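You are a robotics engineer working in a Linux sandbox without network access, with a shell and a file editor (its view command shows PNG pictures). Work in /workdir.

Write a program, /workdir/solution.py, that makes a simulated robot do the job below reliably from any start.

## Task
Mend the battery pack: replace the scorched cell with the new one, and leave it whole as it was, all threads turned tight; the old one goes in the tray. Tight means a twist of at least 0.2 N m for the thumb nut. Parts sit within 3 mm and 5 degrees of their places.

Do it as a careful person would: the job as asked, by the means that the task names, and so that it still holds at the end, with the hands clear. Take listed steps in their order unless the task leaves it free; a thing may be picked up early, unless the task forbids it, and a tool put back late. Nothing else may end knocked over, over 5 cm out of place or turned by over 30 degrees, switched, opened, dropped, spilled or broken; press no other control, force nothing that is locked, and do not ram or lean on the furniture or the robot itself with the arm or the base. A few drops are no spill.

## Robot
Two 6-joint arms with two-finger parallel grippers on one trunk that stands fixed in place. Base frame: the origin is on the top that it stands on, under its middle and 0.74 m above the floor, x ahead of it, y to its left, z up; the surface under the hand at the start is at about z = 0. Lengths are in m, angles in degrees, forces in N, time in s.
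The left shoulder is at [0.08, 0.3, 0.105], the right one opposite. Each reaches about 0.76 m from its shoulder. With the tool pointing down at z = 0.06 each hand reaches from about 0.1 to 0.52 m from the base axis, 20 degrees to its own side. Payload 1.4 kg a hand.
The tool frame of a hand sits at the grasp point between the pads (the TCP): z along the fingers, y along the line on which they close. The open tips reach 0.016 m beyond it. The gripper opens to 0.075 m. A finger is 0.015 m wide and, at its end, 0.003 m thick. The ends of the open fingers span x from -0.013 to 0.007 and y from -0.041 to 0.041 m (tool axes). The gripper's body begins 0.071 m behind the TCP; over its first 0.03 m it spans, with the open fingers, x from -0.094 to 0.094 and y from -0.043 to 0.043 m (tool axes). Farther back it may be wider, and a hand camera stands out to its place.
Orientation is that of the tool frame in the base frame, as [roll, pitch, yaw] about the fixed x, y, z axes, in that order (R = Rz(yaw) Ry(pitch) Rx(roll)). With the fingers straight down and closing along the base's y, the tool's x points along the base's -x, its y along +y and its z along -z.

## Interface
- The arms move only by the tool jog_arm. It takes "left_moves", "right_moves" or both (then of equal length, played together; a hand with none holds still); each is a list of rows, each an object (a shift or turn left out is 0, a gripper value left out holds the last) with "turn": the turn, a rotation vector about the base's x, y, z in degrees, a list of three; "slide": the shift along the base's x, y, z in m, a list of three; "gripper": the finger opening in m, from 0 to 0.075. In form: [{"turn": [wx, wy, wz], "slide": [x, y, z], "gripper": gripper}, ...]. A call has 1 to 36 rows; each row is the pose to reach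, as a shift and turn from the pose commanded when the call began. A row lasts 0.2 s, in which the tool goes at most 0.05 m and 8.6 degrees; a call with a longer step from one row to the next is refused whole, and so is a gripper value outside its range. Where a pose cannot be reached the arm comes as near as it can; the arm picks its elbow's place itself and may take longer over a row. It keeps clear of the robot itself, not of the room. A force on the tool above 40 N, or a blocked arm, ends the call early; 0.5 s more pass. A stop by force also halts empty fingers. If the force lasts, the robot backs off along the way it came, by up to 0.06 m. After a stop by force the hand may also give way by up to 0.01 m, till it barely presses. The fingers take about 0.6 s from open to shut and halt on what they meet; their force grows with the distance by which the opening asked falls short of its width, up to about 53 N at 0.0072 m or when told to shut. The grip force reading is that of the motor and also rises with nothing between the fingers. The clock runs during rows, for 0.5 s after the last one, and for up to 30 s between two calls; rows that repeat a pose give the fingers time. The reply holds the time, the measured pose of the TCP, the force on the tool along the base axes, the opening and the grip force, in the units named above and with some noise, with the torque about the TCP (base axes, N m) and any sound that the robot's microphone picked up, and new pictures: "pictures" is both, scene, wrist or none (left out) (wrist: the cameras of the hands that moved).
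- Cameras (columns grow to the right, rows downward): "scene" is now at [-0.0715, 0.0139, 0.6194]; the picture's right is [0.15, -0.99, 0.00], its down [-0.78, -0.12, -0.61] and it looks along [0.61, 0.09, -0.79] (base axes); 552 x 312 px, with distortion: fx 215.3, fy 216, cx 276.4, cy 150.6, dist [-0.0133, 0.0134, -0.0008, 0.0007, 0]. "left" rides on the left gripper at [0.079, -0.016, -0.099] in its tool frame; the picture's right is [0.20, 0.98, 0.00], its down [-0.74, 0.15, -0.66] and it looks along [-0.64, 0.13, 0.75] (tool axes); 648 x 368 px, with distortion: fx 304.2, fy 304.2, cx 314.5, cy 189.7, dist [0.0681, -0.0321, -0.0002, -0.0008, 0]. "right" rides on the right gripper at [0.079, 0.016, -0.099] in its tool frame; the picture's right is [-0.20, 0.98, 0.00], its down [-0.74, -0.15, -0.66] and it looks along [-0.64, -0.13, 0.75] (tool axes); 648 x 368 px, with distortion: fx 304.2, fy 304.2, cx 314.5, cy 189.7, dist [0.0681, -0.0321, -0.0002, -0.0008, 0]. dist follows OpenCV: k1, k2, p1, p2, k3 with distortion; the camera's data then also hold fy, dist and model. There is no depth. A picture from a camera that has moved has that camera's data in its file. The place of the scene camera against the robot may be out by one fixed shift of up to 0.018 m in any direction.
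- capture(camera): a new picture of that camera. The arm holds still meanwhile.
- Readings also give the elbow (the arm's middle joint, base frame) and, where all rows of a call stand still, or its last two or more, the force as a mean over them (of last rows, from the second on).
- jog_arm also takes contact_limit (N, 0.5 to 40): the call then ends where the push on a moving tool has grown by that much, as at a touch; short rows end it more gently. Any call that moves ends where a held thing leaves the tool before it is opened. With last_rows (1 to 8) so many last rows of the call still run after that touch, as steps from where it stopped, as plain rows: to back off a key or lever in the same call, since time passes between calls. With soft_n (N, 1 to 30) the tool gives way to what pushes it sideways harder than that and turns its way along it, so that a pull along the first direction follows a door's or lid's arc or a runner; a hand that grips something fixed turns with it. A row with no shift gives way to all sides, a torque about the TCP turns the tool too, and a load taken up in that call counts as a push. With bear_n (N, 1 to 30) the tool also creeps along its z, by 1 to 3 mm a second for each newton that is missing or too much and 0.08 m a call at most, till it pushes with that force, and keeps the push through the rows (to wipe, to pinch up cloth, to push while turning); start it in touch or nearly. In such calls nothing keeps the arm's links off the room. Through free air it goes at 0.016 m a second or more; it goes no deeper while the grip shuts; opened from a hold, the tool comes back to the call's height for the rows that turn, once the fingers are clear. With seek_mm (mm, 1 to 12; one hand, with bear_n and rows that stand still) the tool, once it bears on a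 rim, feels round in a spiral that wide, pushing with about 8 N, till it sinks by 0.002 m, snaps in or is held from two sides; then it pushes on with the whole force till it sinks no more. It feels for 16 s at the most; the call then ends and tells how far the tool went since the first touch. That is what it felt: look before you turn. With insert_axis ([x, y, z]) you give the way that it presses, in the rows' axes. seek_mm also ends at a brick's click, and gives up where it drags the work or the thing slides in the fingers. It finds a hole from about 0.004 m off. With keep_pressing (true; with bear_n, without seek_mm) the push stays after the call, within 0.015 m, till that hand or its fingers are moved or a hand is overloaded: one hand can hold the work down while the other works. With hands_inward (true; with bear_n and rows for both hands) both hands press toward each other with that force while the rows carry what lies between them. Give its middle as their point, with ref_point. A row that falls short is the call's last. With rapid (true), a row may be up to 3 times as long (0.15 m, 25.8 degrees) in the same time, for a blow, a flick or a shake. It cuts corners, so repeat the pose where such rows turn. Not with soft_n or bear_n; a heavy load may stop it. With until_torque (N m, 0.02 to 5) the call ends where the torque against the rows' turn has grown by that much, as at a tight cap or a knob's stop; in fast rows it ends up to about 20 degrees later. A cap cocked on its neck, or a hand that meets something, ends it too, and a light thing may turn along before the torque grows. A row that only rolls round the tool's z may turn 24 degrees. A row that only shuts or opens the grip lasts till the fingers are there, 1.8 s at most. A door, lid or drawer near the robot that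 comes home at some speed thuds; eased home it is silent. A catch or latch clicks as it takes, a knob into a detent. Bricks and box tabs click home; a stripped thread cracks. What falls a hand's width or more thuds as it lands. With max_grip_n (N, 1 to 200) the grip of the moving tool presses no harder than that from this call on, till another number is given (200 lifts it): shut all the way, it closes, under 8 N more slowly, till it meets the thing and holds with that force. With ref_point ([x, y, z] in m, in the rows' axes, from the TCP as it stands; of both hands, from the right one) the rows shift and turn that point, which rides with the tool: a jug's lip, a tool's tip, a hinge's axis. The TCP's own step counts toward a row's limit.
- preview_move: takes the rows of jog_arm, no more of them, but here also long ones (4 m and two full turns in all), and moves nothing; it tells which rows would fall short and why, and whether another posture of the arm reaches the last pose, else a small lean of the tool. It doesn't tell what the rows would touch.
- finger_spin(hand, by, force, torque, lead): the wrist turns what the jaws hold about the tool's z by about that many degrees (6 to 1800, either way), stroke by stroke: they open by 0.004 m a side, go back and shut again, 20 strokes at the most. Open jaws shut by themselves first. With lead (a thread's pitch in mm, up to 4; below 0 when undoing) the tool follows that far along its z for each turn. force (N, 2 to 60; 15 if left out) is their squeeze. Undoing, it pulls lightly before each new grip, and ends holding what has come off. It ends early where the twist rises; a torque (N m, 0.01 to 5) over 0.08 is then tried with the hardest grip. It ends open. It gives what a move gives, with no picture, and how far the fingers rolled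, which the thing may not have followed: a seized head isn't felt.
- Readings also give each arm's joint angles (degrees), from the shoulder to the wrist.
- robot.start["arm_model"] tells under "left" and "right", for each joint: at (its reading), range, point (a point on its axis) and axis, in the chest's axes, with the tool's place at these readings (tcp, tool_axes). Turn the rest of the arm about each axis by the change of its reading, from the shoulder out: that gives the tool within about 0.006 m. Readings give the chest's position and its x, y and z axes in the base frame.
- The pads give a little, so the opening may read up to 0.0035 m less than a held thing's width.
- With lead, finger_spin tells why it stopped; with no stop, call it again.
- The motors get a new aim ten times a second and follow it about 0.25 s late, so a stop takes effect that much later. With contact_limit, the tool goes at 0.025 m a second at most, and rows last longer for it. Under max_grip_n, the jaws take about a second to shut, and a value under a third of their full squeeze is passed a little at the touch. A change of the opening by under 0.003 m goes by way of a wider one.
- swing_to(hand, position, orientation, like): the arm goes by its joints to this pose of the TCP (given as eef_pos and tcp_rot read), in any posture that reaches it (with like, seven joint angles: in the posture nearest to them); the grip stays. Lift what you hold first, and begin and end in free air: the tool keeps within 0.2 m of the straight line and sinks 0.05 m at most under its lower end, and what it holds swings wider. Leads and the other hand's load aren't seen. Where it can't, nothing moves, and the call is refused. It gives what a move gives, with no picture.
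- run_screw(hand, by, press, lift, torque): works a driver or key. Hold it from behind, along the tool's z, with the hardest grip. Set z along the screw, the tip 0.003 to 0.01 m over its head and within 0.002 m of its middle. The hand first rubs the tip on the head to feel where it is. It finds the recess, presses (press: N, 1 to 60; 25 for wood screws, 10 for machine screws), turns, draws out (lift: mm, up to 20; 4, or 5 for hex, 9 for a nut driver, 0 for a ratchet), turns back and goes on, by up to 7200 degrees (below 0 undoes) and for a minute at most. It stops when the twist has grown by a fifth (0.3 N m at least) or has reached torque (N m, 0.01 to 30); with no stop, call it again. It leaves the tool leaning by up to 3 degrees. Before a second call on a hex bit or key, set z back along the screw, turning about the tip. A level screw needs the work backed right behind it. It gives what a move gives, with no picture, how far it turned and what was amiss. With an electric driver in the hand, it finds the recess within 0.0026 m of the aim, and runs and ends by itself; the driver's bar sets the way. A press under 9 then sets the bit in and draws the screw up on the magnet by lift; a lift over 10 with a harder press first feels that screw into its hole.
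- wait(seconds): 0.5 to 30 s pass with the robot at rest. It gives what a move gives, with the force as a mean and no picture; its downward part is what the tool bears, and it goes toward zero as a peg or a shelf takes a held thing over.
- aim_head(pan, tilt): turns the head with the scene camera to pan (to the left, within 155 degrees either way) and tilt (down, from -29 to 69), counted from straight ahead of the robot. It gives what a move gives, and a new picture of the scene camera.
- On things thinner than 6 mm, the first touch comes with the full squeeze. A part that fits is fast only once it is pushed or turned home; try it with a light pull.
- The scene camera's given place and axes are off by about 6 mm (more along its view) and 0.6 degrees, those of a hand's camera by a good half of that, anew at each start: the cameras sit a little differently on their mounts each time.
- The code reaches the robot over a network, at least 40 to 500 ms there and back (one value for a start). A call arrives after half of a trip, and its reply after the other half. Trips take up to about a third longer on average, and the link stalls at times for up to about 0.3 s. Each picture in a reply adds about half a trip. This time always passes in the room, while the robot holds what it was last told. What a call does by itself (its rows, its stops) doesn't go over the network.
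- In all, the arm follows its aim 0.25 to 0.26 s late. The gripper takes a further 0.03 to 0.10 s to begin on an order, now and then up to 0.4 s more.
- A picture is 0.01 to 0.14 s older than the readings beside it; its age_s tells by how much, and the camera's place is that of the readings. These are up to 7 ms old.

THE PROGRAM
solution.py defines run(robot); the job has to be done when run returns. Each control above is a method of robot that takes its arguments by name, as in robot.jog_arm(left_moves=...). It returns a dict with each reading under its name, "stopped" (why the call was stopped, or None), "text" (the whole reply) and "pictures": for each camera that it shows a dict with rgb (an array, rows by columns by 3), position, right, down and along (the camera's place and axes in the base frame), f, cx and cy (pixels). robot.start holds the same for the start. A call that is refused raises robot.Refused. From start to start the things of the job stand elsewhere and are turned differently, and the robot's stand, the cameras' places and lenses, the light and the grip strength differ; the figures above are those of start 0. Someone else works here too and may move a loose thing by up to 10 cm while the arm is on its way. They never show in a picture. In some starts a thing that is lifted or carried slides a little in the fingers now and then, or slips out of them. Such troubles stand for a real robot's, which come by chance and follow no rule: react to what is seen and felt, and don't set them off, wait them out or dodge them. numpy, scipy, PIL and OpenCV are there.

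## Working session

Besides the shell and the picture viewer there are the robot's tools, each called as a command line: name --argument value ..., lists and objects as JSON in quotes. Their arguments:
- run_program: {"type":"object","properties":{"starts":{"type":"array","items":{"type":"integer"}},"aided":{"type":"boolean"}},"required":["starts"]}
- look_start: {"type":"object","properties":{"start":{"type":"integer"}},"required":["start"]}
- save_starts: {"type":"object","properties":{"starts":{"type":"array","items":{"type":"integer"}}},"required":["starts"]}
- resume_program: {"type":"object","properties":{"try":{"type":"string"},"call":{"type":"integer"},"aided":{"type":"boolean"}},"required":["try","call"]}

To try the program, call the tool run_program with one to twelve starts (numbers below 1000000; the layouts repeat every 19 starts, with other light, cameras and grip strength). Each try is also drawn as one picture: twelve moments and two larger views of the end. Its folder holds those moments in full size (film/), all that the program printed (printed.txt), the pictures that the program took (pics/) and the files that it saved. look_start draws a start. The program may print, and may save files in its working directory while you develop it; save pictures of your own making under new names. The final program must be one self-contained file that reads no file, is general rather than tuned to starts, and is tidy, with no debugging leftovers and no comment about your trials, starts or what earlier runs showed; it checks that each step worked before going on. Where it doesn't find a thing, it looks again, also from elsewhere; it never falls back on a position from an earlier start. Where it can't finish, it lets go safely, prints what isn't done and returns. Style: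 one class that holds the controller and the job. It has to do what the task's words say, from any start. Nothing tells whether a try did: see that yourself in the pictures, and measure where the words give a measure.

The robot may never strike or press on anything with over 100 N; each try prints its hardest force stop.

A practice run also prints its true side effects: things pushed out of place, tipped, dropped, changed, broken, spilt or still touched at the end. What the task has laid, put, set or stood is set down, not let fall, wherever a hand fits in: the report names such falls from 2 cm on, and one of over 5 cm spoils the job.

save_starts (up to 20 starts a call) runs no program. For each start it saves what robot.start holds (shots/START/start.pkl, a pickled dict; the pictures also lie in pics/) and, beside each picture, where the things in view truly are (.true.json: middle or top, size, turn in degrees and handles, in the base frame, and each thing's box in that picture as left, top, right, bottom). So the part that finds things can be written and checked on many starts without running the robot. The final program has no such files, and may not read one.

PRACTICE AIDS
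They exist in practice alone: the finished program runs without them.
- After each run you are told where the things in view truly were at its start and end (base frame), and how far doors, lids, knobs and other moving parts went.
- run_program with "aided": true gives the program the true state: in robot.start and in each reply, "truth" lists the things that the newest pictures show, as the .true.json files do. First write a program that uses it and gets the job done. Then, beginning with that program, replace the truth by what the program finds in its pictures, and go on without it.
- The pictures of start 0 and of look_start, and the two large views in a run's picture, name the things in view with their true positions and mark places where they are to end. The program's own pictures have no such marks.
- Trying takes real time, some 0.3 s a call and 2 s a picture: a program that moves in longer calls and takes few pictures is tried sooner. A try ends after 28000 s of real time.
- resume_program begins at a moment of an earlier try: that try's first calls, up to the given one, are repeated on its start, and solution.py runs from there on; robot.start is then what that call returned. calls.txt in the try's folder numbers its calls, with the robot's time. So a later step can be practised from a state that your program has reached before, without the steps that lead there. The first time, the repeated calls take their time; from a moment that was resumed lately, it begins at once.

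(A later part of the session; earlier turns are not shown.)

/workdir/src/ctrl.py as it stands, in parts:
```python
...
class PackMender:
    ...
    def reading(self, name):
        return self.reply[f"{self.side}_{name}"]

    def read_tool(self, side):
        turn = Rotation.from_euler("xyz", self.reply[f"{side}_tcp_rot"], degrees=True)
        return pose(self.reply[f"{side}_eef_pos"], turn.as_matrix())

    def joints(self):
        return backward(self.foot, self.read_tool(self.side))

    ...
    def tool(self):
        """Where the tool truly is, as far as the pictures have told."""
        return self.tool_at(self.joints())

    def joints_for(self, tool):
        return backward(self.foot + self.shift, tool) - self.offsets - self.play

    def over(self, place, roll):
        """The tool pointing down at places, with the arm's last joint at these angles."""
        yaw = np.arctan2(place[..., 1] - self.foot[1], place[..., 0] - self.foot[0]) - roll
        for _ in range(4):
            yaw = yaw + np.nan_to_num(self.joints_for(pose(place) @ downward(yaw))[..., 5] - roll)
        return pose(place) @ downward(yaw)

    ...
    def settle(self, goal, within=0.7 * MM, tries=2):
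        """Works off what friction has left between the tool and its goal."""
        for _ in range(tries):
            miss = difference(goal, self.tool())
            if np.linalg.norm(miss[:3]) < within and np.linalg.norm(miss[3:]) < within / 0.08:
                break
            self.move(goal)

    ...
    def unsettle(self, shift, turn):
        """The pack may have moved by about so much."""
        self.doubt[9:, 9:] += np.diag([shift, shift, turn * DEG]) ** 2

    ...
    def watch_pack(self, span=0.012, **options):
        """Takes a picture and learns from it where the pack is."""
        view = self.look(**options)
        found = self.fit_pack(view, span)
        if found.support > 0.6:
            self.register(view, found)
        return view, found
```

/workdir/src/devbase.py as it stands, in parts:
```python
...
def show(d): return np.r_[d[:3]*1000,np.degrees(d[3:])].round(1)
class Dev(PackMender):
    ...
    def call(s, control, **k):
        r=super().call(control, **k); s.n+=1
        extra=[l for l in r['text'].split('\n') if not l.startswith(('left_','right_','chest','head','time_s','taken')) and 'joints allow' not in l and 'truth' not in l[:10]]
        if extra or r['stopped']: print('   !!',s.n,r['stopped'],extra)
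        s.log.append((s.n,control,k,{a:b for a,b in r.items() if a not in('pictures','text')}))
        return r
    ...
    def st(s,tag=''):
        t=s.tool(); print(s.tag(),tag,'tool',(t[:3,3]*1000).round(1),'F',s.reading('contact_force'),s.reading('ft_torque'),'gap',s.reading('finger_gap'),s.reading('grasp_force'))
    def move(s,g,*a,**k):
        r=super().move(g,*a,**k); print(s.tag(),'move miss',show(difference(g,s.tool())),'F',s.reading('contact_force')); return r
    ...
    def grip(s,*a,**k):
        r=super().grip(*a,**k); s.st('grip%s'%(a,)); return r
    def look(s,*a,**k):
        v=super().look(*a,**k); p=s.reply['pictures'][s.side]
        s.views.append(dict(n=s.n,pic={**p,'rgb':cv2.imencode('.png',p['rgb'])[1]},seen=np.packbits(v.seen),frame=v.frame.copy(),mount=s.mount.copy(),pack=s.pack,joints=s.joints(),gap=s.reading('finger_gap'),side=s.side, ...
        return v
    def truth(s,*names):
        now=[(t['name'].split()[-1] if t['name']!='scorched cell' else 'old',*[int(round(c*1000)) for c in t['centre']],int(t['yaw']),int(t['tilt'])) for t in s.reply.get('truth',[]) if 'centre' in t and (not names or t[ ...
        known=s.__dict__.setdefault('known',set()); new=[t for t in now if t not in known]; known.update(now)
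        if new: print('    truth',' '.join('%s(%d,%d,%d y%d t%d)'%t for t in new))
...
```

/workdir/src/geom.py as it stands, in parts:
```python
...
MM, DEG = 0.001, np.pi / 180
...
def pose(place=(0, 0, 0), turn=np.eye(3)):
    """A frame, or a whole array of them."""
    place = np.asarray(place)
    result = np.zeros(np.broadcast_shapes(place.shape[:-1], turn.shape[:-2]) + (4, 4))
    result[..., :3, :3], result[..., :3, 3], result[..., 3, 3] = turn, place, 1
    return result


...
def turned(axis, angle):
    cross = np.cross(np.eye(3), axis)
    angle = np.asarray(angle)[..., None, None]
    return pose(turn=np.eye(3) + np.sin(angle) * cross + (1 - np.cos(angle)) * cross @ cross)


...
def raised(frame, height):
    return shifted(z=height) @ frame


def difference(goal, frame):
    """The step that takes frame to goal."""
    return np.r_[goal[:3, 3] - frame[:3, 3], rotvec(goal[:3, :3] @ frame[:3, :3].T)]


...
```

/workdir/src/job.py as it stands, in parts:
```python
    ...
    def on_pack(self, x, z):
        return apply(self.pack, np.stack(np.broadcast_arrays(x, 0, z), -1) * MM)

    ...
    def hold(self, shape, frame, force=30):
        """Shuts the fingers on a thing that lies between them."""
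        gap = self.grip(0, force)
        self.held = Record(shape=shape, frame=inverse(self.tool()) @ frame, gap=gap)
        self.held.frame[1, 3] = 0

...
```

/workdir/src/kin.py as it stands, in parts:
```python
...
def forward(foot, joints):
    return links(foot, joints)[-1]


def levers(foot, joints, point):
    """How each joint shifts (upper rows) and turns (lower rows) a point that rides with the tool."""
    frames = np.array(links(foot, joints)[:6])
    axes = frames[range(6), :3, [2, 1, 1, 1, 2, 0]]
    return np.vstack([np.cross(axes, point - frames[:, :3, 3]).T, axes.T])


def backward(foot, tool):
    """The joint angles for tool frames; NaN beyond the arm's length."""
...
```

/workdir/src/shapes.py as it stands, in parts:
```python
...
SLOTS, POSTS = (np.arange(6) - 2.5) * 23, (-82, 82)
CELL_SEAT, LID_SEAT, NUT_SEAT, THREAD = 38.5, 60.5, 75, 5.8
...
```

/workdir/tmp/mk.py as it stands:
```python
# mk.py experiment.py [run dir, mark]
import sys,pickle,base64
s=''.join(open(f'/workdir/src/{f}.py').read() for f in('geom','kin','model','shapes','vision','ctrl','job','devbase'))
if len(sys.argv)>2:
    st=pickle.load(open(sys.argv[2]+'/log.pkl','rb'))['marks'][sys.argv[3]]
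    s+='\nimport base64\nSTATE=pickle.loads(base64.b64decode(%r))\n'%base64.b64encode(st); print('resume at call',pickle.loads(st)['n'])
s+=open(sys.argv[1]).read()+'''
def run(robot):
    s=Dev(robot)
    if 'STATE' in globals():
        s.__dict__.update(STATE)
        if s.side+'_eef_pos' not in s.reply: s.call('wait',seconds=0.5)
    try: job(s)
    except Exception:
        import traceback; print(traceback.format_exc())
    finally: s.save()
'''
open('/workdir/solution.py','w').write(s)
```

run_program --starts '[16,10,15]' --aided true

```text
start 16: the program ran to its end; ended at 384 s after 121 calls; force stops 0; side effects: none; picture: runs/010_start16/film.png
truly, at the start (base frame, m): pack base middle [0.293, -0.233, 0.047], turned -94.0 degrees; cell middle [0.297, -0.176, 0.038], turned -94.0 degrees; cell middle [0.295, -0.199, 0.038], turned -94.0 degrees; cell middle [0.294, -0.222, 0.038], turned -94.0 degrees; cell middle [0.427, -0.178, 0.033], turned 152.0 degrees; cell middle [0.291, -0.268, 0.038], turned -94.0 degrees; cell middle [0.289, -0.291, 0.038], turned -94.0 degrees; cell spacer middle [0.293, -0.233, 0.067], turned -94.0 degrees; contact board middle [0.293, -0.233, 0.081], turned -94.0 degrees; thumb nut middle [0.299, -0.151, 0.083], turned -94.0 degrees; thumb nut middle [0.288, -0.315, 0.083], turned -94.0 degrees; scorched cell middle [0.292, -0.245, 0.038], turned -94.0 degrees; pack scrap top [0.339, 0.057, 0.004], turned -45.0 degrees; tray middle [0.339, 0.057, 0.018], turned -45.0 degrees; cell holder middle [0.205, 0.007, 0.012], turned -45.0 degrees; leaflet middle [0.703, -0.17, 0.133], turned -53.0 degrees
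truly, at the end (base frame, m): pack base middle [0.292, -0.231, 0.047], turned -92.0 degrees; cell middle [0.295, -0.173, 0.039], turned -93.0 degrees; cell middle [0.294, -0.196, 0.039], turned -92.0 degrees; cell middle [0.293, -0.219, 0.039], turned -92.0 degrees; cell middle [0.427, -0.178, 0.033], turned 152.0 degrees; cell middle [0.291, -0.266, 0.039], turned -91.0 degrees; cell middle [0.29, -0.288, 0.039], turned -91.0 degrees; thumb nut middle [0.159, -0.123, 0.008], turned 47.0 degrees; thumb nut middle [0.4, -0.379, 0.008], turned -86.0 degrees; scorched cell middle [0.292, -0.243, 0.039], turned -92.0 degrees; pack scrap top [0.339, 0.057, 0.004], turned -45.0 degrees; tray middle [0.339, 0.057, 0.018], turned -45.0 degrees; cell holder middle [0.205, 0.007, 0.012], turned -45.0 degrees; leaflet middle [0.703, -0.17, 0.133], turned -53.0 degrees
103 t=332 r=617 pack 1.00 69 [-0.4  0.   0.  -0.  -0.  -0.1] off [-0.  -0.1  2.5 -0.2 -3.9] play [-0.1 -0.  -0.  -0.  -0.   0. ] at [ 293.4 -230. ] -92.1
    truth cell(290,-288,39 y-91 t180) spacer(293,-230,99 y-92 t0) board(293,-230,113 y-92 t0)
#104 t=335 r=620 move miss [-0.2 -0.5 -0.3 -0.1  0.  -0.1] F [-1.1, -0.7, -2.2]
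#105 t=335 r=621 pack 1.00 67 [-0.1  0.   0.  -0.  -0.  -0. ] off [-0.  -0.1  2.5 -0.2 -3.9] play [-0.1 -0.  -0.  -0.  -0.  -0. ] at [ 293.4 -230. ] -92.1
    truth spacer(293,-230,110 y-92 t0) board(293,-230,124 y-92 t0)
#106 t=342 r=630 travel to [ 455. -333.   38.] [-8. 36. 76. 66. -1. 35.] room 19 miss [ 0.4 -0.4 -0.1  0.6 -0.5  0.1]
#107 t=344 r=633 move miss [-0.4  1.4 -1.   0.3 -0.1  0. ] F [-5.5, 1.5, -1.8]
#108 t=346 r=634 grip(0.0407,) tool [ 455.7 -334.1   17.1] F [-1.3, -0.1, 0.3] [-0.06, -0.03, -0.02] gap 0.0407 0.1
#109 t=347 r=635 move miss [-0.8 -0.1  1.1 -0.1 -0.4 -0.1] F [2.1, -0.2, 0.0]
    truth spacer(440,-321,6 y140 t0) board(440,-321,20 y140 t0)
#110 t=347 r=637 MARK lid
#111 t=352 r=639 travel to [ 293. -230.  120.] [ 17.   1. 104.  73.   1.  -0.] room 10 miss [ 0.6  0.7 -1.5 -0.6 -0.4  0.5]
#112 t=352 r=640 pack 0.74 575 [ 0.   0.4 -1.6 -0.1 -0.   0.2] off [-0.  -0.   2.5 -0.2 -3.9] play [-0.2 -0.1 -0.3  0.3  0.1  0. ] at [ 293.2 -230. ] -92.1
    truth old(292,-243,39 y-92 t180)
#113 t=357 r=643 travel to [ 292. -270.  120.] [ -3.  -7. 111.  74.   0.  70.] room 10 miss [ 0.5 -2.1 -3.1  0.  -0.2 -1.1]
#114 t=357 r=644 pack 0.87 334 [ 0.3 -1.  -0.7 -0.9 -0.1 -0.1] off [-0.  -0.   2.4 -0.2 -3.9] play [-0.3  0.1 -0.   0.   0.4 -0.3] at [ 293.2 -229.8] -92.1
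#115 t=365 r=648 travel to [ 295. -190.  120.] [ 34.  -3. 109.  72.   1. -71.] room 10 miss [-0.2  3.6  3.7 -0.3 -0.6  0.8]
#116 t=365 r=650 pack 0.83 337 [-0.1  0.4 -0.5  1.   0.3  0.1] off [ 0.1 -0.   2.4 -0.2 -3.9] play [ 0.4  0.1  0.  -0.1 -0.5  0.5] at [ 293.2 -230. ] -92.1
#117 t=373 r=654 travel to [ 293. -230.  120.] [  6. -11. 114.  75.   0. 105.] room 10 miss [-1.  -2.8 -2.7 -0.1 -0.2 -0.7]
#118 t=373 r=655 pack 0.78 330 [ 0.7  0.7 -0.4 -0.3  0.3 -0.1] off [ 0.  -0.2  2.5 -0.2 -3.9] play [-0.1 -0.3  0.1  0.  -0.  -0.2] at [ 293.5 -229.9] -92.1
#120 t=383 r=661 travel to [ 293. -230.  120.] [  27.  -13.  117.   74.    0. -105.] room 10 miss [ 1.5  1.1  1.3 -0.1 -0.   0.7]
#121 t=383 r=662 pack 0.82 243 [ 0.1 -0.3 -0.6  0.4  0.3 -0. ] off [ 0.1 -0.2  2.5 -0.2 -3.9] play [ 0.4 -0.1 -0.   0.  -0.2  0.4] at [ 293.6 -230. ] -92.1
#121 t=383 r=662 MARK end

start 10: the program ran to its end; ended at 349 s after 119 calls; force stops 0; side effects: none; picture: runs/010_start10/film.png
truly, at the start (base frame, m): pack base middle [0.3, -0.205, 0.047], turned -38.0 degrees; cell middle [0.424, -0.147, 0.033], turned 142.0 degrees; cell spacer middle [0.3, -0.205, 0.067], turned -38.0 degrees; contact board middle [0.3, -0.205, 0.081], turned -38.0 degrees; thumb nut middle [0.236, -0.154, 0.083], turned -38.0 degrees; thumb nut middle [0.364, -0.256, 0.083], turned -38.0 degrees; pack scrap top [0.396, -0.014, 0.004], turned -59.0 degrees; tray middle [0.396, -0.014, 0.018], turned -59.0 degrees; cell holder middle [0.17, 0.042, 0.012], turned -45.0 degrees; leaflet middle [0.669, -0.017, 0.133], turned -48.0 degrees
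truly, at the end (base frame, m): pack base middle [0.304, -0.201, 0.047], turned -32.0 degrees; cell middle [0.255, -0.171, 0.039], turned -31.0 degrees; cell middle [0.275, -0.183, 0.039], turned -31.0 degrees; cell middle [0.294, -0.195, 0.039], turned -31.0 degrees; cell middle [0.424, -0.147, 0.033], turned 142.0 degrees; cell middle [0.334, -0.219, 0.039], turned -31.0 degrees; cell middle [0.353, -0.231, 0.039], turned -31.0 degrees; cell spacer middle [0.26, -0.339, 0.006], turned -40.0 degrees; contact board middle [0.26, -0.339, 0.02], turned -40.0 degrees; thumb nut middle [0.135, -0.104, 0.008], turned 90.0 degrees; thumb nut middle [0.416, -0.359, 0.008], turned 21.0 degrees; scorched cell middle [0.314, -0.207, 0.039], turned -31.0 degrees; pack scrap top [0.396, -0.014, 0.004], turned -59.0 degrees; tray middle [0.396, -0.014, 0.018], turned -59.0 degrees; cell holder middle [0.17, 0.042, 0.012], turned -45.0 degrees; leaflet middle [0.669, -0.017, 0.133], turned -48.0 degrees
 0.  -0.   0.   0.1] at [ 304.9 -202.1] -31.7
    truth spacer(305,-201,97 y-32 t0) board(305,-201,111 y-32 t0)
#102 t=302 r=556 move miss [-0.8  0.1 -0.5 -0.   0.1 -0. ] F [-1.6, -0.8, -3.0]
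#103 t=302 r=558 pack 0.99 75 [-1.8  0.4 -0.3 -0.2  0.2 -0. ] off [-0.2  0.   4.9 -0.3  1.7] play [-0.2 -0.1 -0.1 -0.1 -0.   0.1] at [ 304.8 -202. ] -31.7
    truth spacer(306,-201,108 y-32 t0) board(306,-201,122 y-32 t0)
#104 t=306 r=563 travel to [ 275. -352.   38.] [-19.  -4. 127.  52.  -0.  19.] room 18 miss [ 3.5 -0.2 -1.8  0.2  0.   0.1]
#105 t=308 r=567 move miss [ 0.6  0.3 -1.2 -0.1 -0.2  0.1] F [-0.6, 2.6, -0.2]
#106 t=310 r=568 grip(0.0408,) tool [ 274.5 -352.7   17.2] F [-0.7, 0.8, 0.8] [-0.03, 0.04, 0.0] gap 0.0408 0.1
#107 t=312 r=569 move miss [-2.3 -0.2  1.1  0.1  0.2 -0.2] F [0.0, -0.4, 0.6]
    truth spacer(260,-339,6 y-40 t0) board(260,-339,20 y-40 t0)
#108 t=312 r=570 MARK lid
#109 t=316 r=573 travel to [ 305. -202.  120.] [ 23.   4. 100.  71.   1.   0.] room 10 miss [ 0.7 -0.8 -0.9 -0.3 -0.5  0.6]
#110 t=316 r=574 pack 0.79 263 [-0.3  0.1 -0.3  0.2 -0.1  0.2] off [-0.2  0.1  4.8 -0.3  1.7] play [ 0.   0.  -0.1  0.1 -0.1  0.2] at [ 304.7 -202.1] -31.6
    truth cell(255,-171,39 y-31 t0) cell(275,-183,39 y-31 t180) cell(294,-195,39 y-31 t0) cell(334,-219,39 y-31 t0) cell(353,-231,39 y-31 t180) old(314,-207,39 y-31 t180)
#111 t=321 r=577 travel to [ 339. -223.  120.] [  8.   2. 102.  71.   0.  70.] room 10 miss [ 0.1 -1.8 -0.9  0.2 -0.2 -0.7]
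#112 t=321 r=579 pack 0.70 287 [ 0.3 -1.7 -2.2 -0.3  0.   0.1] off [-0.2  0.   4.9 -0.3  1.7] play [ 0.  -0.2 -0.1  0.2  0.2  0.1] at [ 304.7 -202.2] -31.5
#113 t=329 r=584 travel to [ 271. -181.  120.] [ 41.  -8. 112.  71.   0. -71.] room 10 miss [-1.7  4.4 -0.3 -0.  -0.2  0.5]
#114 t=329 r=585 pack 0.78 411 [ 2.1  0.1 -0.9  0.4  0.   0.2] off [-0.2 -0.   4.9 -0.3  1.7] play [ 0.4 -0.  -0.1  0.3 -0.1  0.5] at [ 304.9 -202.3] -31.5
#115 t=338 r=590 travel to [ 305. -202.  120.] [ 15.  -9. 113.  72.  -0. 106.] room 10 miss [ 2.5 -2.7 -0.3  0.4 -0.2 -0.8]
#116 t=338 r=592 pack 0.69 519 [ 0.3 -0.7 -1.5 -0.5  0.4 -0.2] off [-0.2 -0.3  5.2 -0.3  1.7] play [-0.2 -0.5  0.1 -0.   0.3 -0.3] at [ 305.2 -202.2] -31.5
#118 t=348 r=599 travel to [ 305. -202.  120.] [  33.   -8.  113.   71.    0. -105.] room 10 miss [-0.7  1.8  3.1  0.2 -0.2  0.5]
#119 t=348 r=600 pack 0.89 313 [ 1.8 -1.4  0.3 -0.1  0.1  0.1] off [-0.1 -0.3  5.2 -0.3  1.7] play [ 0.3 -0.1  0.1 -0.   0.2  0.4] at [ 305.4 -202.3] -31.6
#119 t=348 r=600 MARK end

start 15: the program ran to its end; ended at 155 s after 73 calls; force stops 0; side effects: none; picture: runs/010_start15/film.png
truly, at the start (base frame, m): pack base middle [0.303, -0.221, 0.047], turned -42.0 degrees; cell middle [0.317, -0.057, 0.033], turned 15.0 degrees; cell spacer middle [0.303, -0.221, 0.067], turned -42.0 degrees; contact board middle [0.303, -0.221, 0.081], turned -42.0 degrees; thumb nut middle [0.243, -0.166, 0.083], turned -42.0 degrees; thumb nut middle [0.364, -0.276, 0.083], turned -42.0 degrees; pack scrap top [0.407, -0.159, 0.004], turned 127.0 degrees; tray middle [0.407, -0.159, 0.018], turned 127.0 degrees; cell holder middle [0.134, 0.007, 0.012], turned -45.0 degrees; leaflet middle [0.652, -0.07, 0.133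], turned -44.0 degrees
truly, at the end (base frame, m): pack base middle [0.182, -0.197, 0.047], turned -155.0 degrees; cell middle [0.234, -0.173, 0.038], turned -155.0 degrees; cell middle [0.214, -0.183, 0.038], turned -155.0 degrees; cell middle [0.193, -0.192, 0.038], turned -155.0 degrees; cell middle [0.317, -0.057, 0.033], turned 15.0 degrees; cell middle [0.151, -0.212, 0.038], turned -155.0 degrees; cell middle [0.13, -0.222, 0.038], turned -155.0 degrees; cell spacer middle [0.182, -0.197, 0.067], turned -155.0 degrees; contact board middle [0.182, -0.197, 0.081], turned -155.0 degrees; thumb nut middle [0.257, -0.163, 0.083], turned 143.0 degrees; thumb nut middle [0.108, -0.232, 0.083], turned -155.0 degrees; scorched cell middle [0.172, -0.202, 0.038], turned -155.0 degrees; tray middle [0.407, -0.159, 0.018], turned 127.0 degrees; cell holder middle [0.134, 0.007, 0.012], turned -45.0 degrees; leaflet middle [0.652, -0.07, 0.133], turned -44.0 degrees
7 y-100 t0) nut(256,-165,83 y-129 t0) nut(228,-327,83 y-100 t0)
#53 t=114 r=285 grip(0, 35) tool [ 261.1 -158.    97.4] F [-1.4, -0.3, 0.6] [-0.04, -0.11, 0.09] gap 0.0236 34.9
#55 t=117 r=293 force 35 tool [ 261.1 -158.5   97. ] F [-1.0, 1.4, 0.3] [-0.03, -0.08, 0.06] gap 0.0236 33.9
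[-1.14, -0.19, 0.18] [ 36.11   1.46 108.83  68.01   2.17  -5.39]
#56 t=117 r=298 PACK POOR 0.07 56 [ 3.8  0.6 -1.2  0.5 -0.5  3.3]
    truth base(221,-240,47 y-115 t0) nut(255,-165,83 y-146 t0) nut(187,-314,83 y-115 t0)
#57 t=122 r=308 grip(0, 53) tool [ 261.2 -158.1   97.1] F [0.8, -0.1, 0.3] [-0.02, -0.03, 0.12] gap 0.0235 47.3
#59 t=126 r=315 force 53 tool [ 260.6 -158.5   97. ] F [0.1, 0.5, 0.8] [0.04, -0.02, 0.1] gap 0.0235 47.5
[-0.13, -0.64, 0.32] [ 33.28   1.4  108.89  68.01   2.25   9.69]
#60 t=126 r=321 PACK POOR 0.05 47 [-1.2 -1.4 -1.2  0.5 -0.5 -0.1]
    truth base(200,-226,47 y-132 t0) nut(255,-165,83 y-164 t0) nut(146,-287,83 y-132 t0)
#61 t=131 r=332 grip(0, 53) tool [ 260.5 -158.4   97. ] F [-0.3, -1.0, 1.7] [-0.06, -0.01, 0.14] gap 0.0235 47.9
#63 t=134 r=340 force 53 tool [ 260.  -156.9   96.9] F [1.8, -0.1, 1.6] [0.07, 0.03, 0.13] gap 0.0235 47.7
[1.99, 0.48, 2.08] [ 30.93   0.77 109.56  67.96   2.3   24.65]
#64 t=134 r=346 PACK POOR 0.05 46 [-11.2  -1.5  -0.1  -0.1   2.7  -2.6]
    truth base(189,-213,47 y-143 t0) nut(254,-163,83 y178 t0) nut(123,-262,83 y-143 t0)
#65 t=140 r=357 grip(0, 53) tool [ 260.  -156.8   96.9] F [1.5, 0.4, 0.8] [0.01, 0.06, 0.15] gap 0.0235 47.2
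#67 t=144 r=365 force 53 tool [ 260.  -155.9   96.9] F [-0.8, -0.2, 0.3] [0.08, 0.02, 0.15] gap 0.0235 47.2
[0.17, -0.29, 0.56] [ 28.69  -0.66 110.98  67.87   2.14  40.22]
#68 t=144 r=371 PACK POOR 0.07 52 [-2.  13.7 -0.4  3.7  0.6  3.4]
    truth base(181,-198,47 y-153 t0) nut(254,-161,83 y160 t0) nut(108,-235,83 y-153 t0)
#69 t=149 r=381 grip(0, 53) tool [ 260.1 -155.9   96.9] F [0.0, 0.8, 0.5] [0.04, 0.01, 0.15] gap 0.0235 47.2
#71 t=152 r=388 force 53 tool [ 262.1 -157.6   96.7] F [0.8, -0.5, 0.8] [0.17, -0.07, 0.21] gap 0.0235 47.2
[0.11, -0.9, -0.12] [ 26.19  -2.57 112.83  67.74   2.03  54.74]
#72 t=152 r=391 PACK POOR 0.16 55 [-2.9 11.5  1.7  3.1  0.2  2. ]
    truth base(182,-197,47 y-155 t0) nut(257,-163,83 y143 t0) nut(108,-232,83 y-155 t0)
#73 t=155 r=397 grip(0.036,) tool [ 262.3 -156.6   96.4] F [-0.2, -0.5, 0.6] [-0.01, -0.02, 0.08] gap 0.0362 0.0
#73 t=155 r=397 open tool [ 262.3 -156.6   96.4] F [-0.2, -0.5, 0.6] [-0.01, -0.02, 0.08] gap 0.0362 0.0
#73 t=155 r=397 MARK end
```

```bash
cd /workdir; cut -c1-190 runs/010_start15/printed.txt | grep -v 'pack 0' | head -90
```

```text
#2 t=3 r=3 travel to [ 303. -221.  130.] [18.  6. 97. 77.  0.  0.] room 20 miss [ 0.8 -1.1  1.8 -0.2 -0.7  0.3]
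#4 t=7 r=8 travel to [ 304. -218.  130.] [ 27.  -3. 106.  75.   2. -71.] room 20 miss [ 0.5  2.7 -0.5 -0.4  0.   0. ]
#6 t=15 r=17 travel to [ 245. -162.  117.] [ 26. -14. 118.  75.   2. 110.] room 7 miss [-0.7 -1.5 -1.4  0.3 -0.4 -0.4]
#8 t=17 r=21 move miss [ 0.9 -0.   0.2  0.   0.4 -0.1] F [-1.7, -1.2, -0.7]
#9 t=18 r=22 move miss [-0.2  0.4  0.8  0.3 -0.3 -0.1] F [-0.7, -0.4, -0.1]
#10 t=19 r=25 grip(0.022,) tool [ 245.7 -162.5   97.8] F [0.9, 1.9, -1.3] [-0.02, 0.02, -0.01] gap 0.0238 14.6
    truth base(305,-221,47 y-42 t0) nut(244,-166,85 y81 t0) nut(366,-276,83 y-42 t0)
#15 t=36 r=71 grip(0.036,) tool [ 246.1 -162.1   98.2] F [-0.4, -1.4, -1.8] [0.06, -0.03, -0.05] gap 0.0359 0.0
#16 t=38 r=74 grip(0, 5) tool [ 246.1 -162.    98.2] F [-0.2, -1.9, 0.6] [0.07, -0.08, 0.0] gap 0.0242 7.6
#17 t=43 r=93 light tool [ 243.6 -163.2   97.4] F [-1.6, -1.6, -3.3] [0.07, -0.11, 0.1] gap 0.0239 6.8
    truth base(304,-222,47 y-41 t0) nut(242,-168,84 y-155 t0) nut(365,-276,83 y-41 t0)
#20 t=50 r=107 grip(0, 5) tool [ 244.8 -162.9  101.9] F [-1.2, -1.1, 0.2] [0.08, -0.04, -0.02] gap 0.0239 5.8
#21 t=55 r=121 light tool [ 247.9 -164.4   99.4] F [2.5, -0.3, 1.8] [-0.05, 0.01, 0.07] gap 0.0242 7.0
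    truth base(304,-221,47 y-42 t0) nut(244,-165,83 y-32 t0) nut(365,-276,83 y-42 t0)
#24 t=63 r=138 grip(0, 5) tool [ 246.3 -160.2   98. ] F [0.7, 0.3, 0.2] [-0.01, 0.03, -0.02] gap 0.0237 7.1
#25 t=68 r=151 light tool [ 250.4 -161.5   99.2] F [1.6, 0.7, 1.0] [-0.03, -0.07, 0.08] gap 0.0246 5.2
    truth base(304,-222,47 y-45 t0) nut(246,-164,83 y-59 t0) nut(363,-280,83 y-45 t0)
#28 t=76 r=166 grip(0, 5) tool [ 248.4 -160.7   96.8] F [-1.7, -0.4, 0.5] [-0.02, -0.03, 0.02] gap 0.0241 7.5
#28 t=76 r=166 MARK light
#29 t=77 r=169 grip(0, 10) tool [ 248.4 -160.7   96.8] F [-1.9, -1.1, 0.4] [-0.03, -0.05, -0.01] gap 0.0241 7.4
#31 t=80 r=179 force 10 tool [ 250.7 -158.    97.6] F [0.5, 1.4, 0.0] [-0.01, 0.01, 0.08] gap 0.0242 9.0
[1.1, 0.66, -0.15] [ 47.61 -12.23 120.77  69.37   2.13 -96.01]
    truth base(306,-222,47 y-46 t0) nut(248,-164,83 y-60 t0) nut(363,-281,83 y-46 t0)
#33 t=82 r=184 grip(0, 10) tool [ 250.1 -158.5   96.9] F [0.4, 1.2, 0.2] [-0.05, 0.04, 0.09] gap 0.0242 8.7
#35 t=85 r=193 force 10 tool [ 252.7 -157.8   96.9] F [1.1, 0.2, 0.8] [0.0, 0.0, 0.12] gap 0.0239 6.1
[0.31, 0.11, 0.13] [ 47.5   -9.29 118.48  68.36   1.8  -80.02]
    truth base(307,-222,47 y-47 t0) nut(250,-162,83 y-61 t0)
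#37 t=87 r=201 grip(0, 20) tool [ 253.2 -157.9   97.6] F [0.8, 0.1, 0.9] [0.0, 0.06, 0.13] gap 0.0236 16.0
#39 t=90 r=212 force 20 tool [ 256.5 -157.1   97.7] F [0.6, 2.2, 0.4] [-0.07, 0.06, 0.11] gap 0.0236 16.0
[1.18, 2.07, 0.04] [ 46.49  -5.99 115.66  67.96   1.55 -65.15]
    truth base(305,-225,47 y-51 t0) nut(254,-161,83 y-76 t0) nut(357,-289,83 y-51 t0)
#41 t=92 r=218 grip(0, 20) tool [ 256.4 -156.5   97.7] F [1.1, 2.5, 0.3] [-0.04, 0.03, 0.1] gap 0.0236 15.6
#43 t=95 r=228 force 20 tool [ 259.3 -158.5   97.2] F [1.0, 0.9, -0.1] [0.0, -0.03, 0.14] gap 0.0236 15.4
[0.69, 1.0, 0.12] [ 44.17  -2.99 113.07  67.95   1.61 -50.49]
    truth base(288,-239,47 y-67 t0) nut(256,-164,83 y-93 t0) nut(320,-314,83 y-67 t0)
#45 t=98 r=239 grip(0, 35) tool [ 260.6 -156.    97.7] F [1.0, 2.4, 0.7] [-0.02, -0.05, 0.08] gap 0.0236 34.6
#47 t=101 r=250 force 35 tool [ 261.6 -158.6   97.6] F [0.4, 0.2, 0.3] [-0.05, -0.16, 0.09] gap 0.0236 35.3
[-0.05, 0.28, 0.21] [ 41.29  -0.87 111.02  68.     1.9  -34.89]
#48 t=101 r=255 PACK POOR 0.45 179 [-23.2  -8.2  -0.5   0.5   0.2 -16.8]
    truth base(265,-248,47 y-85 t0) nut(257,-166,83 y-112 t0) nut(272,-329,83 y-85 t0)
#49 t=106 r=265 grip(0, 35) tool [ 261.6 -158.6   97.6] F [0.5, 0.5, 1.0] [-0.02, -0.05, 0.04] gap 0.0236 34.5
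#51 t=109 r=273 force 35 tool [ 261.  -158.    97.4] F [-0.3, -0.1, -0.3] [-0.07, -0.06, 0.11] gap 0.0236 34.6
[-0.95, -0.21, 0.02] [ 39.03   0.76 109.46  68.16   1.98 -20.16]
#52 t=109 r=277 PACK POOR 0.11 71 [-0.8  0.4 -2.8  1.7 -0.5 -0.7]
    truth base(242,-246,47 y-100 t0) nut(256,-165,83 y-129 t0) nut(228,-327,83 y-100 t0)
#53 t=114 r=285 grip(0, 35) tool [ 261.1 -158.    97.4] F [-1.4, -0.3, 0.6] [-0.04, -0.11, 0.09] gap 0.0236 34.9
#55 t=117 r=293 force 35 tool [ 261.1 -158.5   97. ] F [-1.0, 1.4, 0.3] [-0.03, -0.08, 0.06] gap 0.0236 33.9
[-1.14, -0.19, 0.18] [ 36.11   1.46 108.83  68.01   2.17  -5.39]
#56 t=117 r=298 PACK POOR 0.07 56 [ 3.8  0.6 -1.2  0.5 -0.5  3.3]
    truth base(221,-240,47 y-115 t0) nut(255,-165,83 y-146 t0) nut(187,-314,83 y-115 t0)
#57 t=122 r=308 grip(0, 53) tool [ 261.2 -158.1   97.1] F [0.8, -0.1, 0.3] [-0.02, -0.03, 0.12] gap 0.0235 47.3
#59 t=126 r=315 force 53 tool [ 260.6 -158.5   97. ] F [0.1, 0.5, 0.8] [0.04, -0.02, 0.1] gap 0.0235 47.5
[-0.13, -0.64, 0.32] [ 33.28   1.4  108.89  68.01   2.25   9.69]
#60 t=126 r=321 PACK POOR 0.05 47 [-1.2 -1.4 -1.2  0.5 -0.5 -0.1]
    truth base(200,-226,47 y-132 t0) nut(255,-165,83 y-164 t0) nut(146,-287,83 y-132 t0)
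#61 t=131 r=332 grip(0, 53) tool [ 260.5 -158.4   97. ] F [-0.3, -1.0, 1.7] [-0.06, -0.01, 0.14] gap 0.0235 47.9
#63 t=134 r=340 force 53 tool [ 260.  -156.9   96.9] F [1.8, -0.1, 1.6] [0.07, 0.03, 0.13] gap 0.0235 47.7
[1.99, 0.48, 2.08] [ 30.93   0.77 109.56  67.96   2.3   24.65]
#64 t=134 r=346 PACK POOR 0.05 46 [-11.2  -1.5  -0.1  -0.1   2.7  -2.6]
    truth base(189,-213,47 y-143 t0) nut(254,-163,83 y178 t0) nut(123,-262,83 y-143 t0)
#65 t=140 r=357 grip(0, 53) tool [ 260.  -156.8   96.9] F [1.5, 0.4, 0.8] [0.01, 0.06, 0.15] gap 0.0235 47.2
#67 t=144 r=365 force 53 tool [ 260.  -155.9   96.9] F [-0.8, -0.2, 0.3] [0.08, 0.02, 0.15] gap 0.0235 47.2
[0.17, -0.29, 0.56] [ 28.69  -0.66 110.98  67.87   2.14  40.22]
#68 t=144 r=371 PACK POOR 0.07 52 [-2.  13.7 -0.4  3.7  0.6  3.4]
    truth base(181,-198,47 y-153 t0) nut(254,-161,83 y160 t0) nut(108,-235,83 y-153 t0)
#69 t=149 r=381 grip(0, 53) tool [ 260.1 -155.9   96.9] F [0.0, 0.8, 0.5] [0.04, 0.01, 0.15] gap 0.0235 47.2
#71 t=152 r=388 force 53 tool [ 262.1 -157.6   96.7] F [0.8, -0.5, 0.8] [0.17, -0.07, 0.21] gap 0.0235 47.2
[0.11, -0.9, -0.12] [ 26.19  -2.57 112.83  67.74   2.03  54.74]
#72 t=152 r=391 PACK POOR 0.16 55 [-2.9 11.5  1.7  3.1  0.2  2. ]
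    truth base(182,-197,47 y-155 t0) nut(257,-163,83 y143 t0) nut(108,-232,83 y-155 t0)
#73 t=155 r=397 grip(0.036,) tool [ 262.3 -156.6   96.4] F [-0.2, -0.5, 0.6] [-0.01, -0.02, 0.08] gap 0.0362 0.0
#73 t=155 r=397 open tool [ 262.3 -156.6   96.4] F [-0.2, -0.5, 0.6] [-0.01, -0.02, 0.08] gap 0.0362 0.0
#73 t=155 r=397 MARK end
```

View /workdir/runs/010_start16/film.png

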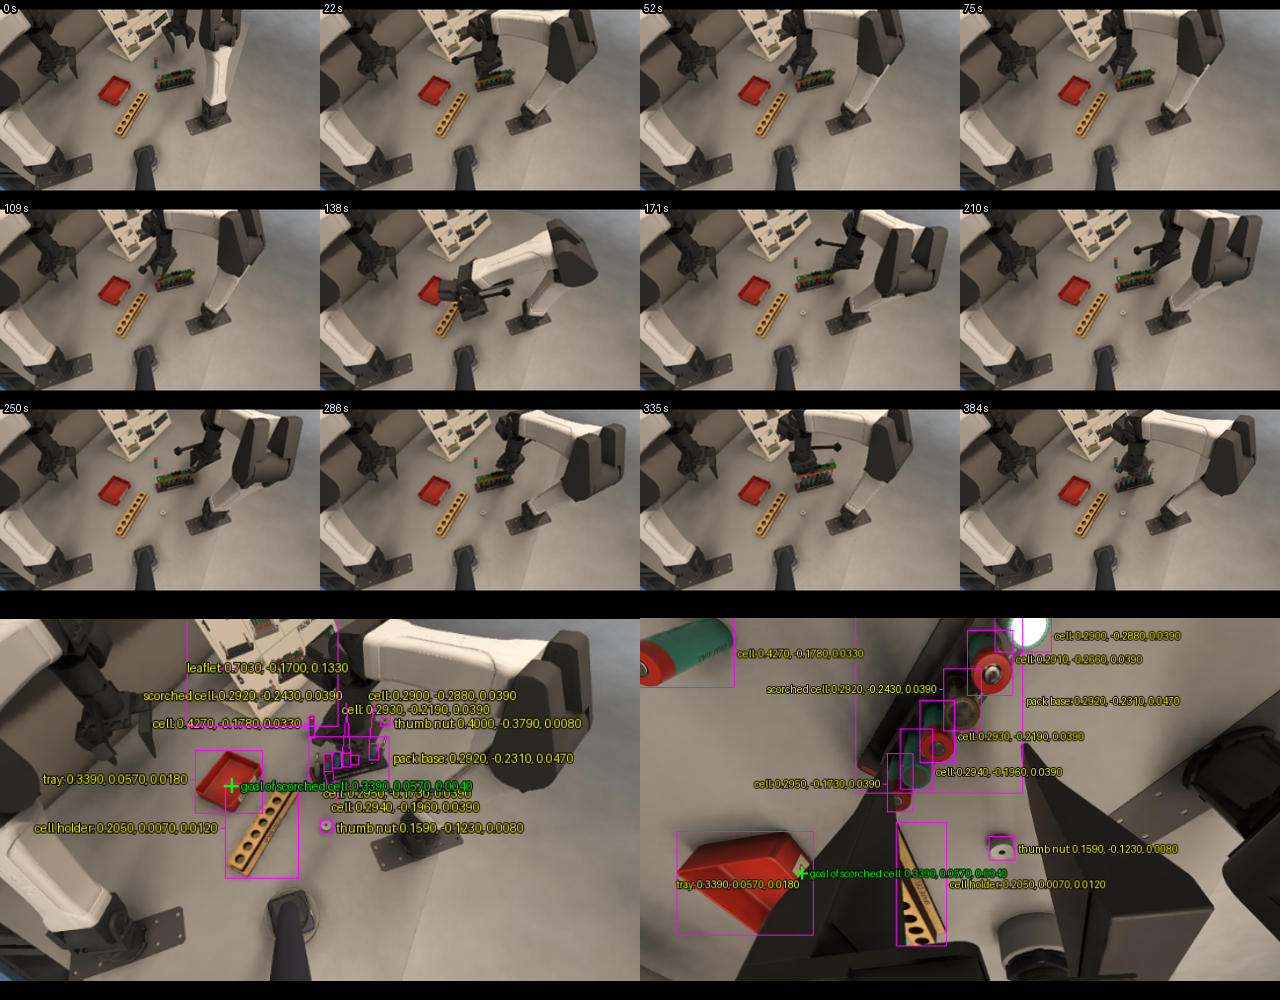

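```bash
cd /workdir
cat > tmp/e5.py <<'E'
def raw(s,rows,**k):
    return s.call('jog_arm',**{s.side+'_moves':[dict(slide=list(r[:3]),turn=list(np.degrees(r[3:]))) for r in np.array(rows,float)]},**k)
def job(s):
    x=POSTS[0]
    s.grip(0.036); s.watch_pack()
    g=s.over(s.on_pack(x,NUT_SEAT+23),-90*DEG); s.move(g); s.settle(g); s.grip(0,200); s.call('wait',seconds=0.5); s.st('gripped'); s.look(); s.truth('thumb nut','pack base')
    t0=s.read_tool(s.side); q0=s.joints(); total=0
    for dz in (4,4,4,4,4,-4,-4,-4,-4,-4):
        total+=dz; raw(s,[[0,0,-dz*MM,0,0,0]]*4)
        cmd=backward(s.foot,raised(t0,-total*MM)); F=np.r_[s.reading('contact_force'),s.reading('ft_torque')]
        print('down',total,'moved',show(difference(s.read_tool(s.side),t0)),'F',F,'\n     lag',np.degrees(cmd-s.joints()),'tau',levers(s.foot,s.joints(),s.reading('eef_pos')).T@F)
    s.look(); s.truth('thumb nut','pack base')
    for bear,tq in ((15,0.2),(15,0.3),(20,0.4),(25,0.6)):
        s.grip(0.036); s.unsettle(0.003,8); s.watch_pack()
        g=s.over(s.on_pack(x,NUT_SEAT+23),-40*DEG); s.move(g); s.settle(g); s.grip(0,200); s.st('gripped')
        t0=s.tool(); r0=s.read_tool(s.side)
        path=forward(s.foot,s.joints_for(turned(Z,-np.r_[0,0,0,0,0,0,np.arange(3,61,3)]*DEG)@pose(turn=t0[:3,:3])+pose(t0[:3,3])-np.eye(4)))
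        raw(s,[difference(p,r0) for p in path],bear_n=bear,until_torque=tq); s.st('bear %d torque %.1f'%(bear,tq)); print('   moved',show(difference(s.tool(),t0)))
        s.look(); s.truth('thumb nut','pack base')
    s.grip(0.036); s.st()
E
python3 tmp/mk.py tmp/e5.py runs/010_start15 light; sed -n 25,32p runs/010_start15/calls.txt | cut -c1-150
```

```text
resume at call 28
25 67.8 s jog_arm
26 67.9 s capture
27 73.5 s jog_arm
28 76.1 s jog_arm
29 77.1 s jog_arm
30 79.2 s jog_arm
31 80.4 s wait
32 80.5 s capture
```

resume_program --try "010_start15" --call 28 --aided true

```text
start 15: the program ran to its end; ended at 175 s after 52 calls; force stops 0; side effects: none; picture: runs/011_start15/film.png
truly, at the start (base frame, m): pack base middle [0.303, -0.221, 0.047], turned -42.0 degrees; cell middle [0.317, -0.057, 0.033], turned 15.0 degrees; cell spacer middle [0.303, -0.221, 0.067], turned -42.0 degrees; contact board middle [0.303, -0.221, 0.081], turned -42.0 degrees; thumb nut middle [0.243, -0.166, 0.083], turned -42.0 degrees; thumb nut middle [0.364, -0.276, 0.083], turned -42.0 degrees; pack scrap top [0.407, -0.159, 0.004], turned 127.0 degrees; tray middle [0.407, -0.159, 0.018], turned 127.0 degrees; cell holder middle [0.134, 0.007, 0.012], turned -45.0 degrees; leaflet middle [0.652, -0.07, 0.133], turned -44.0 degrees
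truly, at the end (base frame, m): pack base middle [0.199, -0.268, 0.047], turned -123.0 degrees; cell middle [0.231, -0.219, 0.038], turned -123.0 degrees; cell middle [0.218, -0.239, 0.038], turned -123.0 degrees; cell middle [0.206, -0.258, 0.038], turned -123.0 degrees; cell middle [0.317, -0.057, 0.033], turned 15.0 degrees; cell middle [0.181, -0.297, 0.038], turned -123.0 degrees; cell middle [0.168, -0.316, 0.038], turned -123.0 degrees; cell spacer middle [0.2, -0.268, 0.067], turned -123.0 degrees; contact board middle [0.2, -0.268, 0.081], turned -123.0 degrees; thumb nut middle [0.244, -0.199, 0.083], turned -177.0 degrees; scorched cell middle [0.193, -0.277, 0.038], turned -123.0 degrees; tray middle [0.407, -0.159, 0.018], turned 127.0 degrees; cell holder middle [0.134, 0.007, 0.012], turned -45.0 degrees; leaflet middle [0.652, -0.07, 0.133], turned -44.0 degrees
1.4  0.3 -0.7 -0.5 -0.2] F [1.4, 1.2, 1.1]
#61 t=129 r=167 grip(0, 200) tool [ 250.  -158.2   97.7] F [-0.4, 1.4, 0.7] [-0.04, 0.0, 0.0] gap 0.0229 59.6
#61 t=129 r=167 gripped tool [ 250.  -158.2   97.7] F [-0.4, 1.4, 0.7] [-0.04, 0.0, 0.0] gap 0.0229 59.6
#62 t=137 r=188 bear 15 torque 0.3 tool [ 244.5 -168.    95.1] F [-0.4, -3.3, 16.8] [0.29, 0.09, 0.26] gap 0.0229 60.0
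   moved [ -5.5  -9.8  -2.6  -1.   -1.3 -57.6]
    truth base(197,-252,47 y-116 t0) nut(234,-178,83 y-170 t0) nut(161,-325,83 y-116 t0)
#64 t=139 r=192 grip(0.036,) tool [ 251.3 -159.9   75.3] F [0.6, 0.1, 2.7] [-0.09, 0.03, 0.03] gap 0.0359 0.0
#65 t=139 r=197 PACK POOR 0.03 31 [-6.7 12.  -1.9  0.2 -0.3  2.1]
#66 t=146 r=205 move miss [ 1.3 -1.4  4.1 -0.1 -0.5  1. ] F [1.2, 0.8, 0.7]
#67 t=148 r=207 move miss [ 0.4 -1.3  0.9  0.  -0.2 -0.1] F [1.2, 1.8, -1.2]
#68 t=149 r=209 move miss [ 0.6 -0.1  0.4  0.  -0.2 -0.1] F [0.6, 0.7, -0.4]
#69 t=150 r=211 grip(0, 200) tool [ 250.  -159.3   97.6] F [-0.4, -0.6, -0.1] [0.09, -0.02, 0.03] gap 0.0 46.1
#69 t=150 r=211 gripped tool [ 250.  -159.3   97.6] F [-0.4, -0.6, -0.1] [0.09, -0.02, 0.03] gap 0.0 46.1
#70 t=156 r=221 bear 20 torque 0.4 tool [ 253.9 -155.1   20.7] F [-1.2, -0.6, 0.2] [-0.01, 0.06, 0.05] gap 0.0 46.2
   moved [  3.9   4.2 -77.    0.2  -0.8 -59. ]
    truth base(200,-255,47 y-119 t0) nut(240,-183,83 y-173 t0) nut(160,-326,83 y-119 t0)
#72 t=157 r=227 grip(0.036,) tool [ 254.2 -153.5   20.7] F [-1.5, 0.0, -0.2] [0.06, -0.07, 0.05] gap 0.0361 0.0
#73 t=157 r=232 PACK POOR 0.05 35 [-4.4 -5.4 -2.   1.4  0.8 -1.5]
#74 t=164 r=242 move miss [1.4 2.3 0.9 0.8 0.2 1.1] F [0.4, 0.5, 0.3]
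#75 t=165 r=243 move miss [-0.1  1.6  0.3  0.6  0.2 -0.2] F [-1.0, -1.5, -1.1]
#76 t=166 r=244 move miss [ 1.   0.5  0.8  0.  -0.2 -0.1] F [-0.5, 0.4, -0.9]
#77 t=168 r=245 grip(0, 200) tool [ 249.9 -159.9   97.3] F [0.9, 1.0, -0.4] [-0.01, -0.07, -0.03] gap 0.0 46.3
#77 t=168 r=245 gripped tool [ 249.9 -159.9   97.3] F [0.9, 1.0, -0.4] [-0.01, -0.07, -0.03] gap 0.0 46.3
#78 t=174 r=250 bear 25 torque 0.6 tool [ 248.8 -155.    19.6] F [-1.0, -0.4, -0.2] [-0.03, 0.06, 0.01] gap 0.0 46.1
   moved [ -1.1   4.9 -77.8   0.   -0.1 -59.3]
    truth base(198,-260,47 y-120 t0) nut(239,-189,83 y-174 t0) nut(158,-331,83 y-120 t0)
#80 t=175 r=255 grip(0.036,) tool [ 249.1 -154.4   19.9] F [-1.6, -0.2, -0.7] [0.01, 0.01, 0.07] gap 0.0359 0.0
#80 t=175 r=255  tool [ 249.1 -154.4   19.9] F [-1.6, -0.2, -0.7] [0.01, 0.01, 0.07] gap 0.0359 0.0
#80 t=175 r=255 MARK end
```

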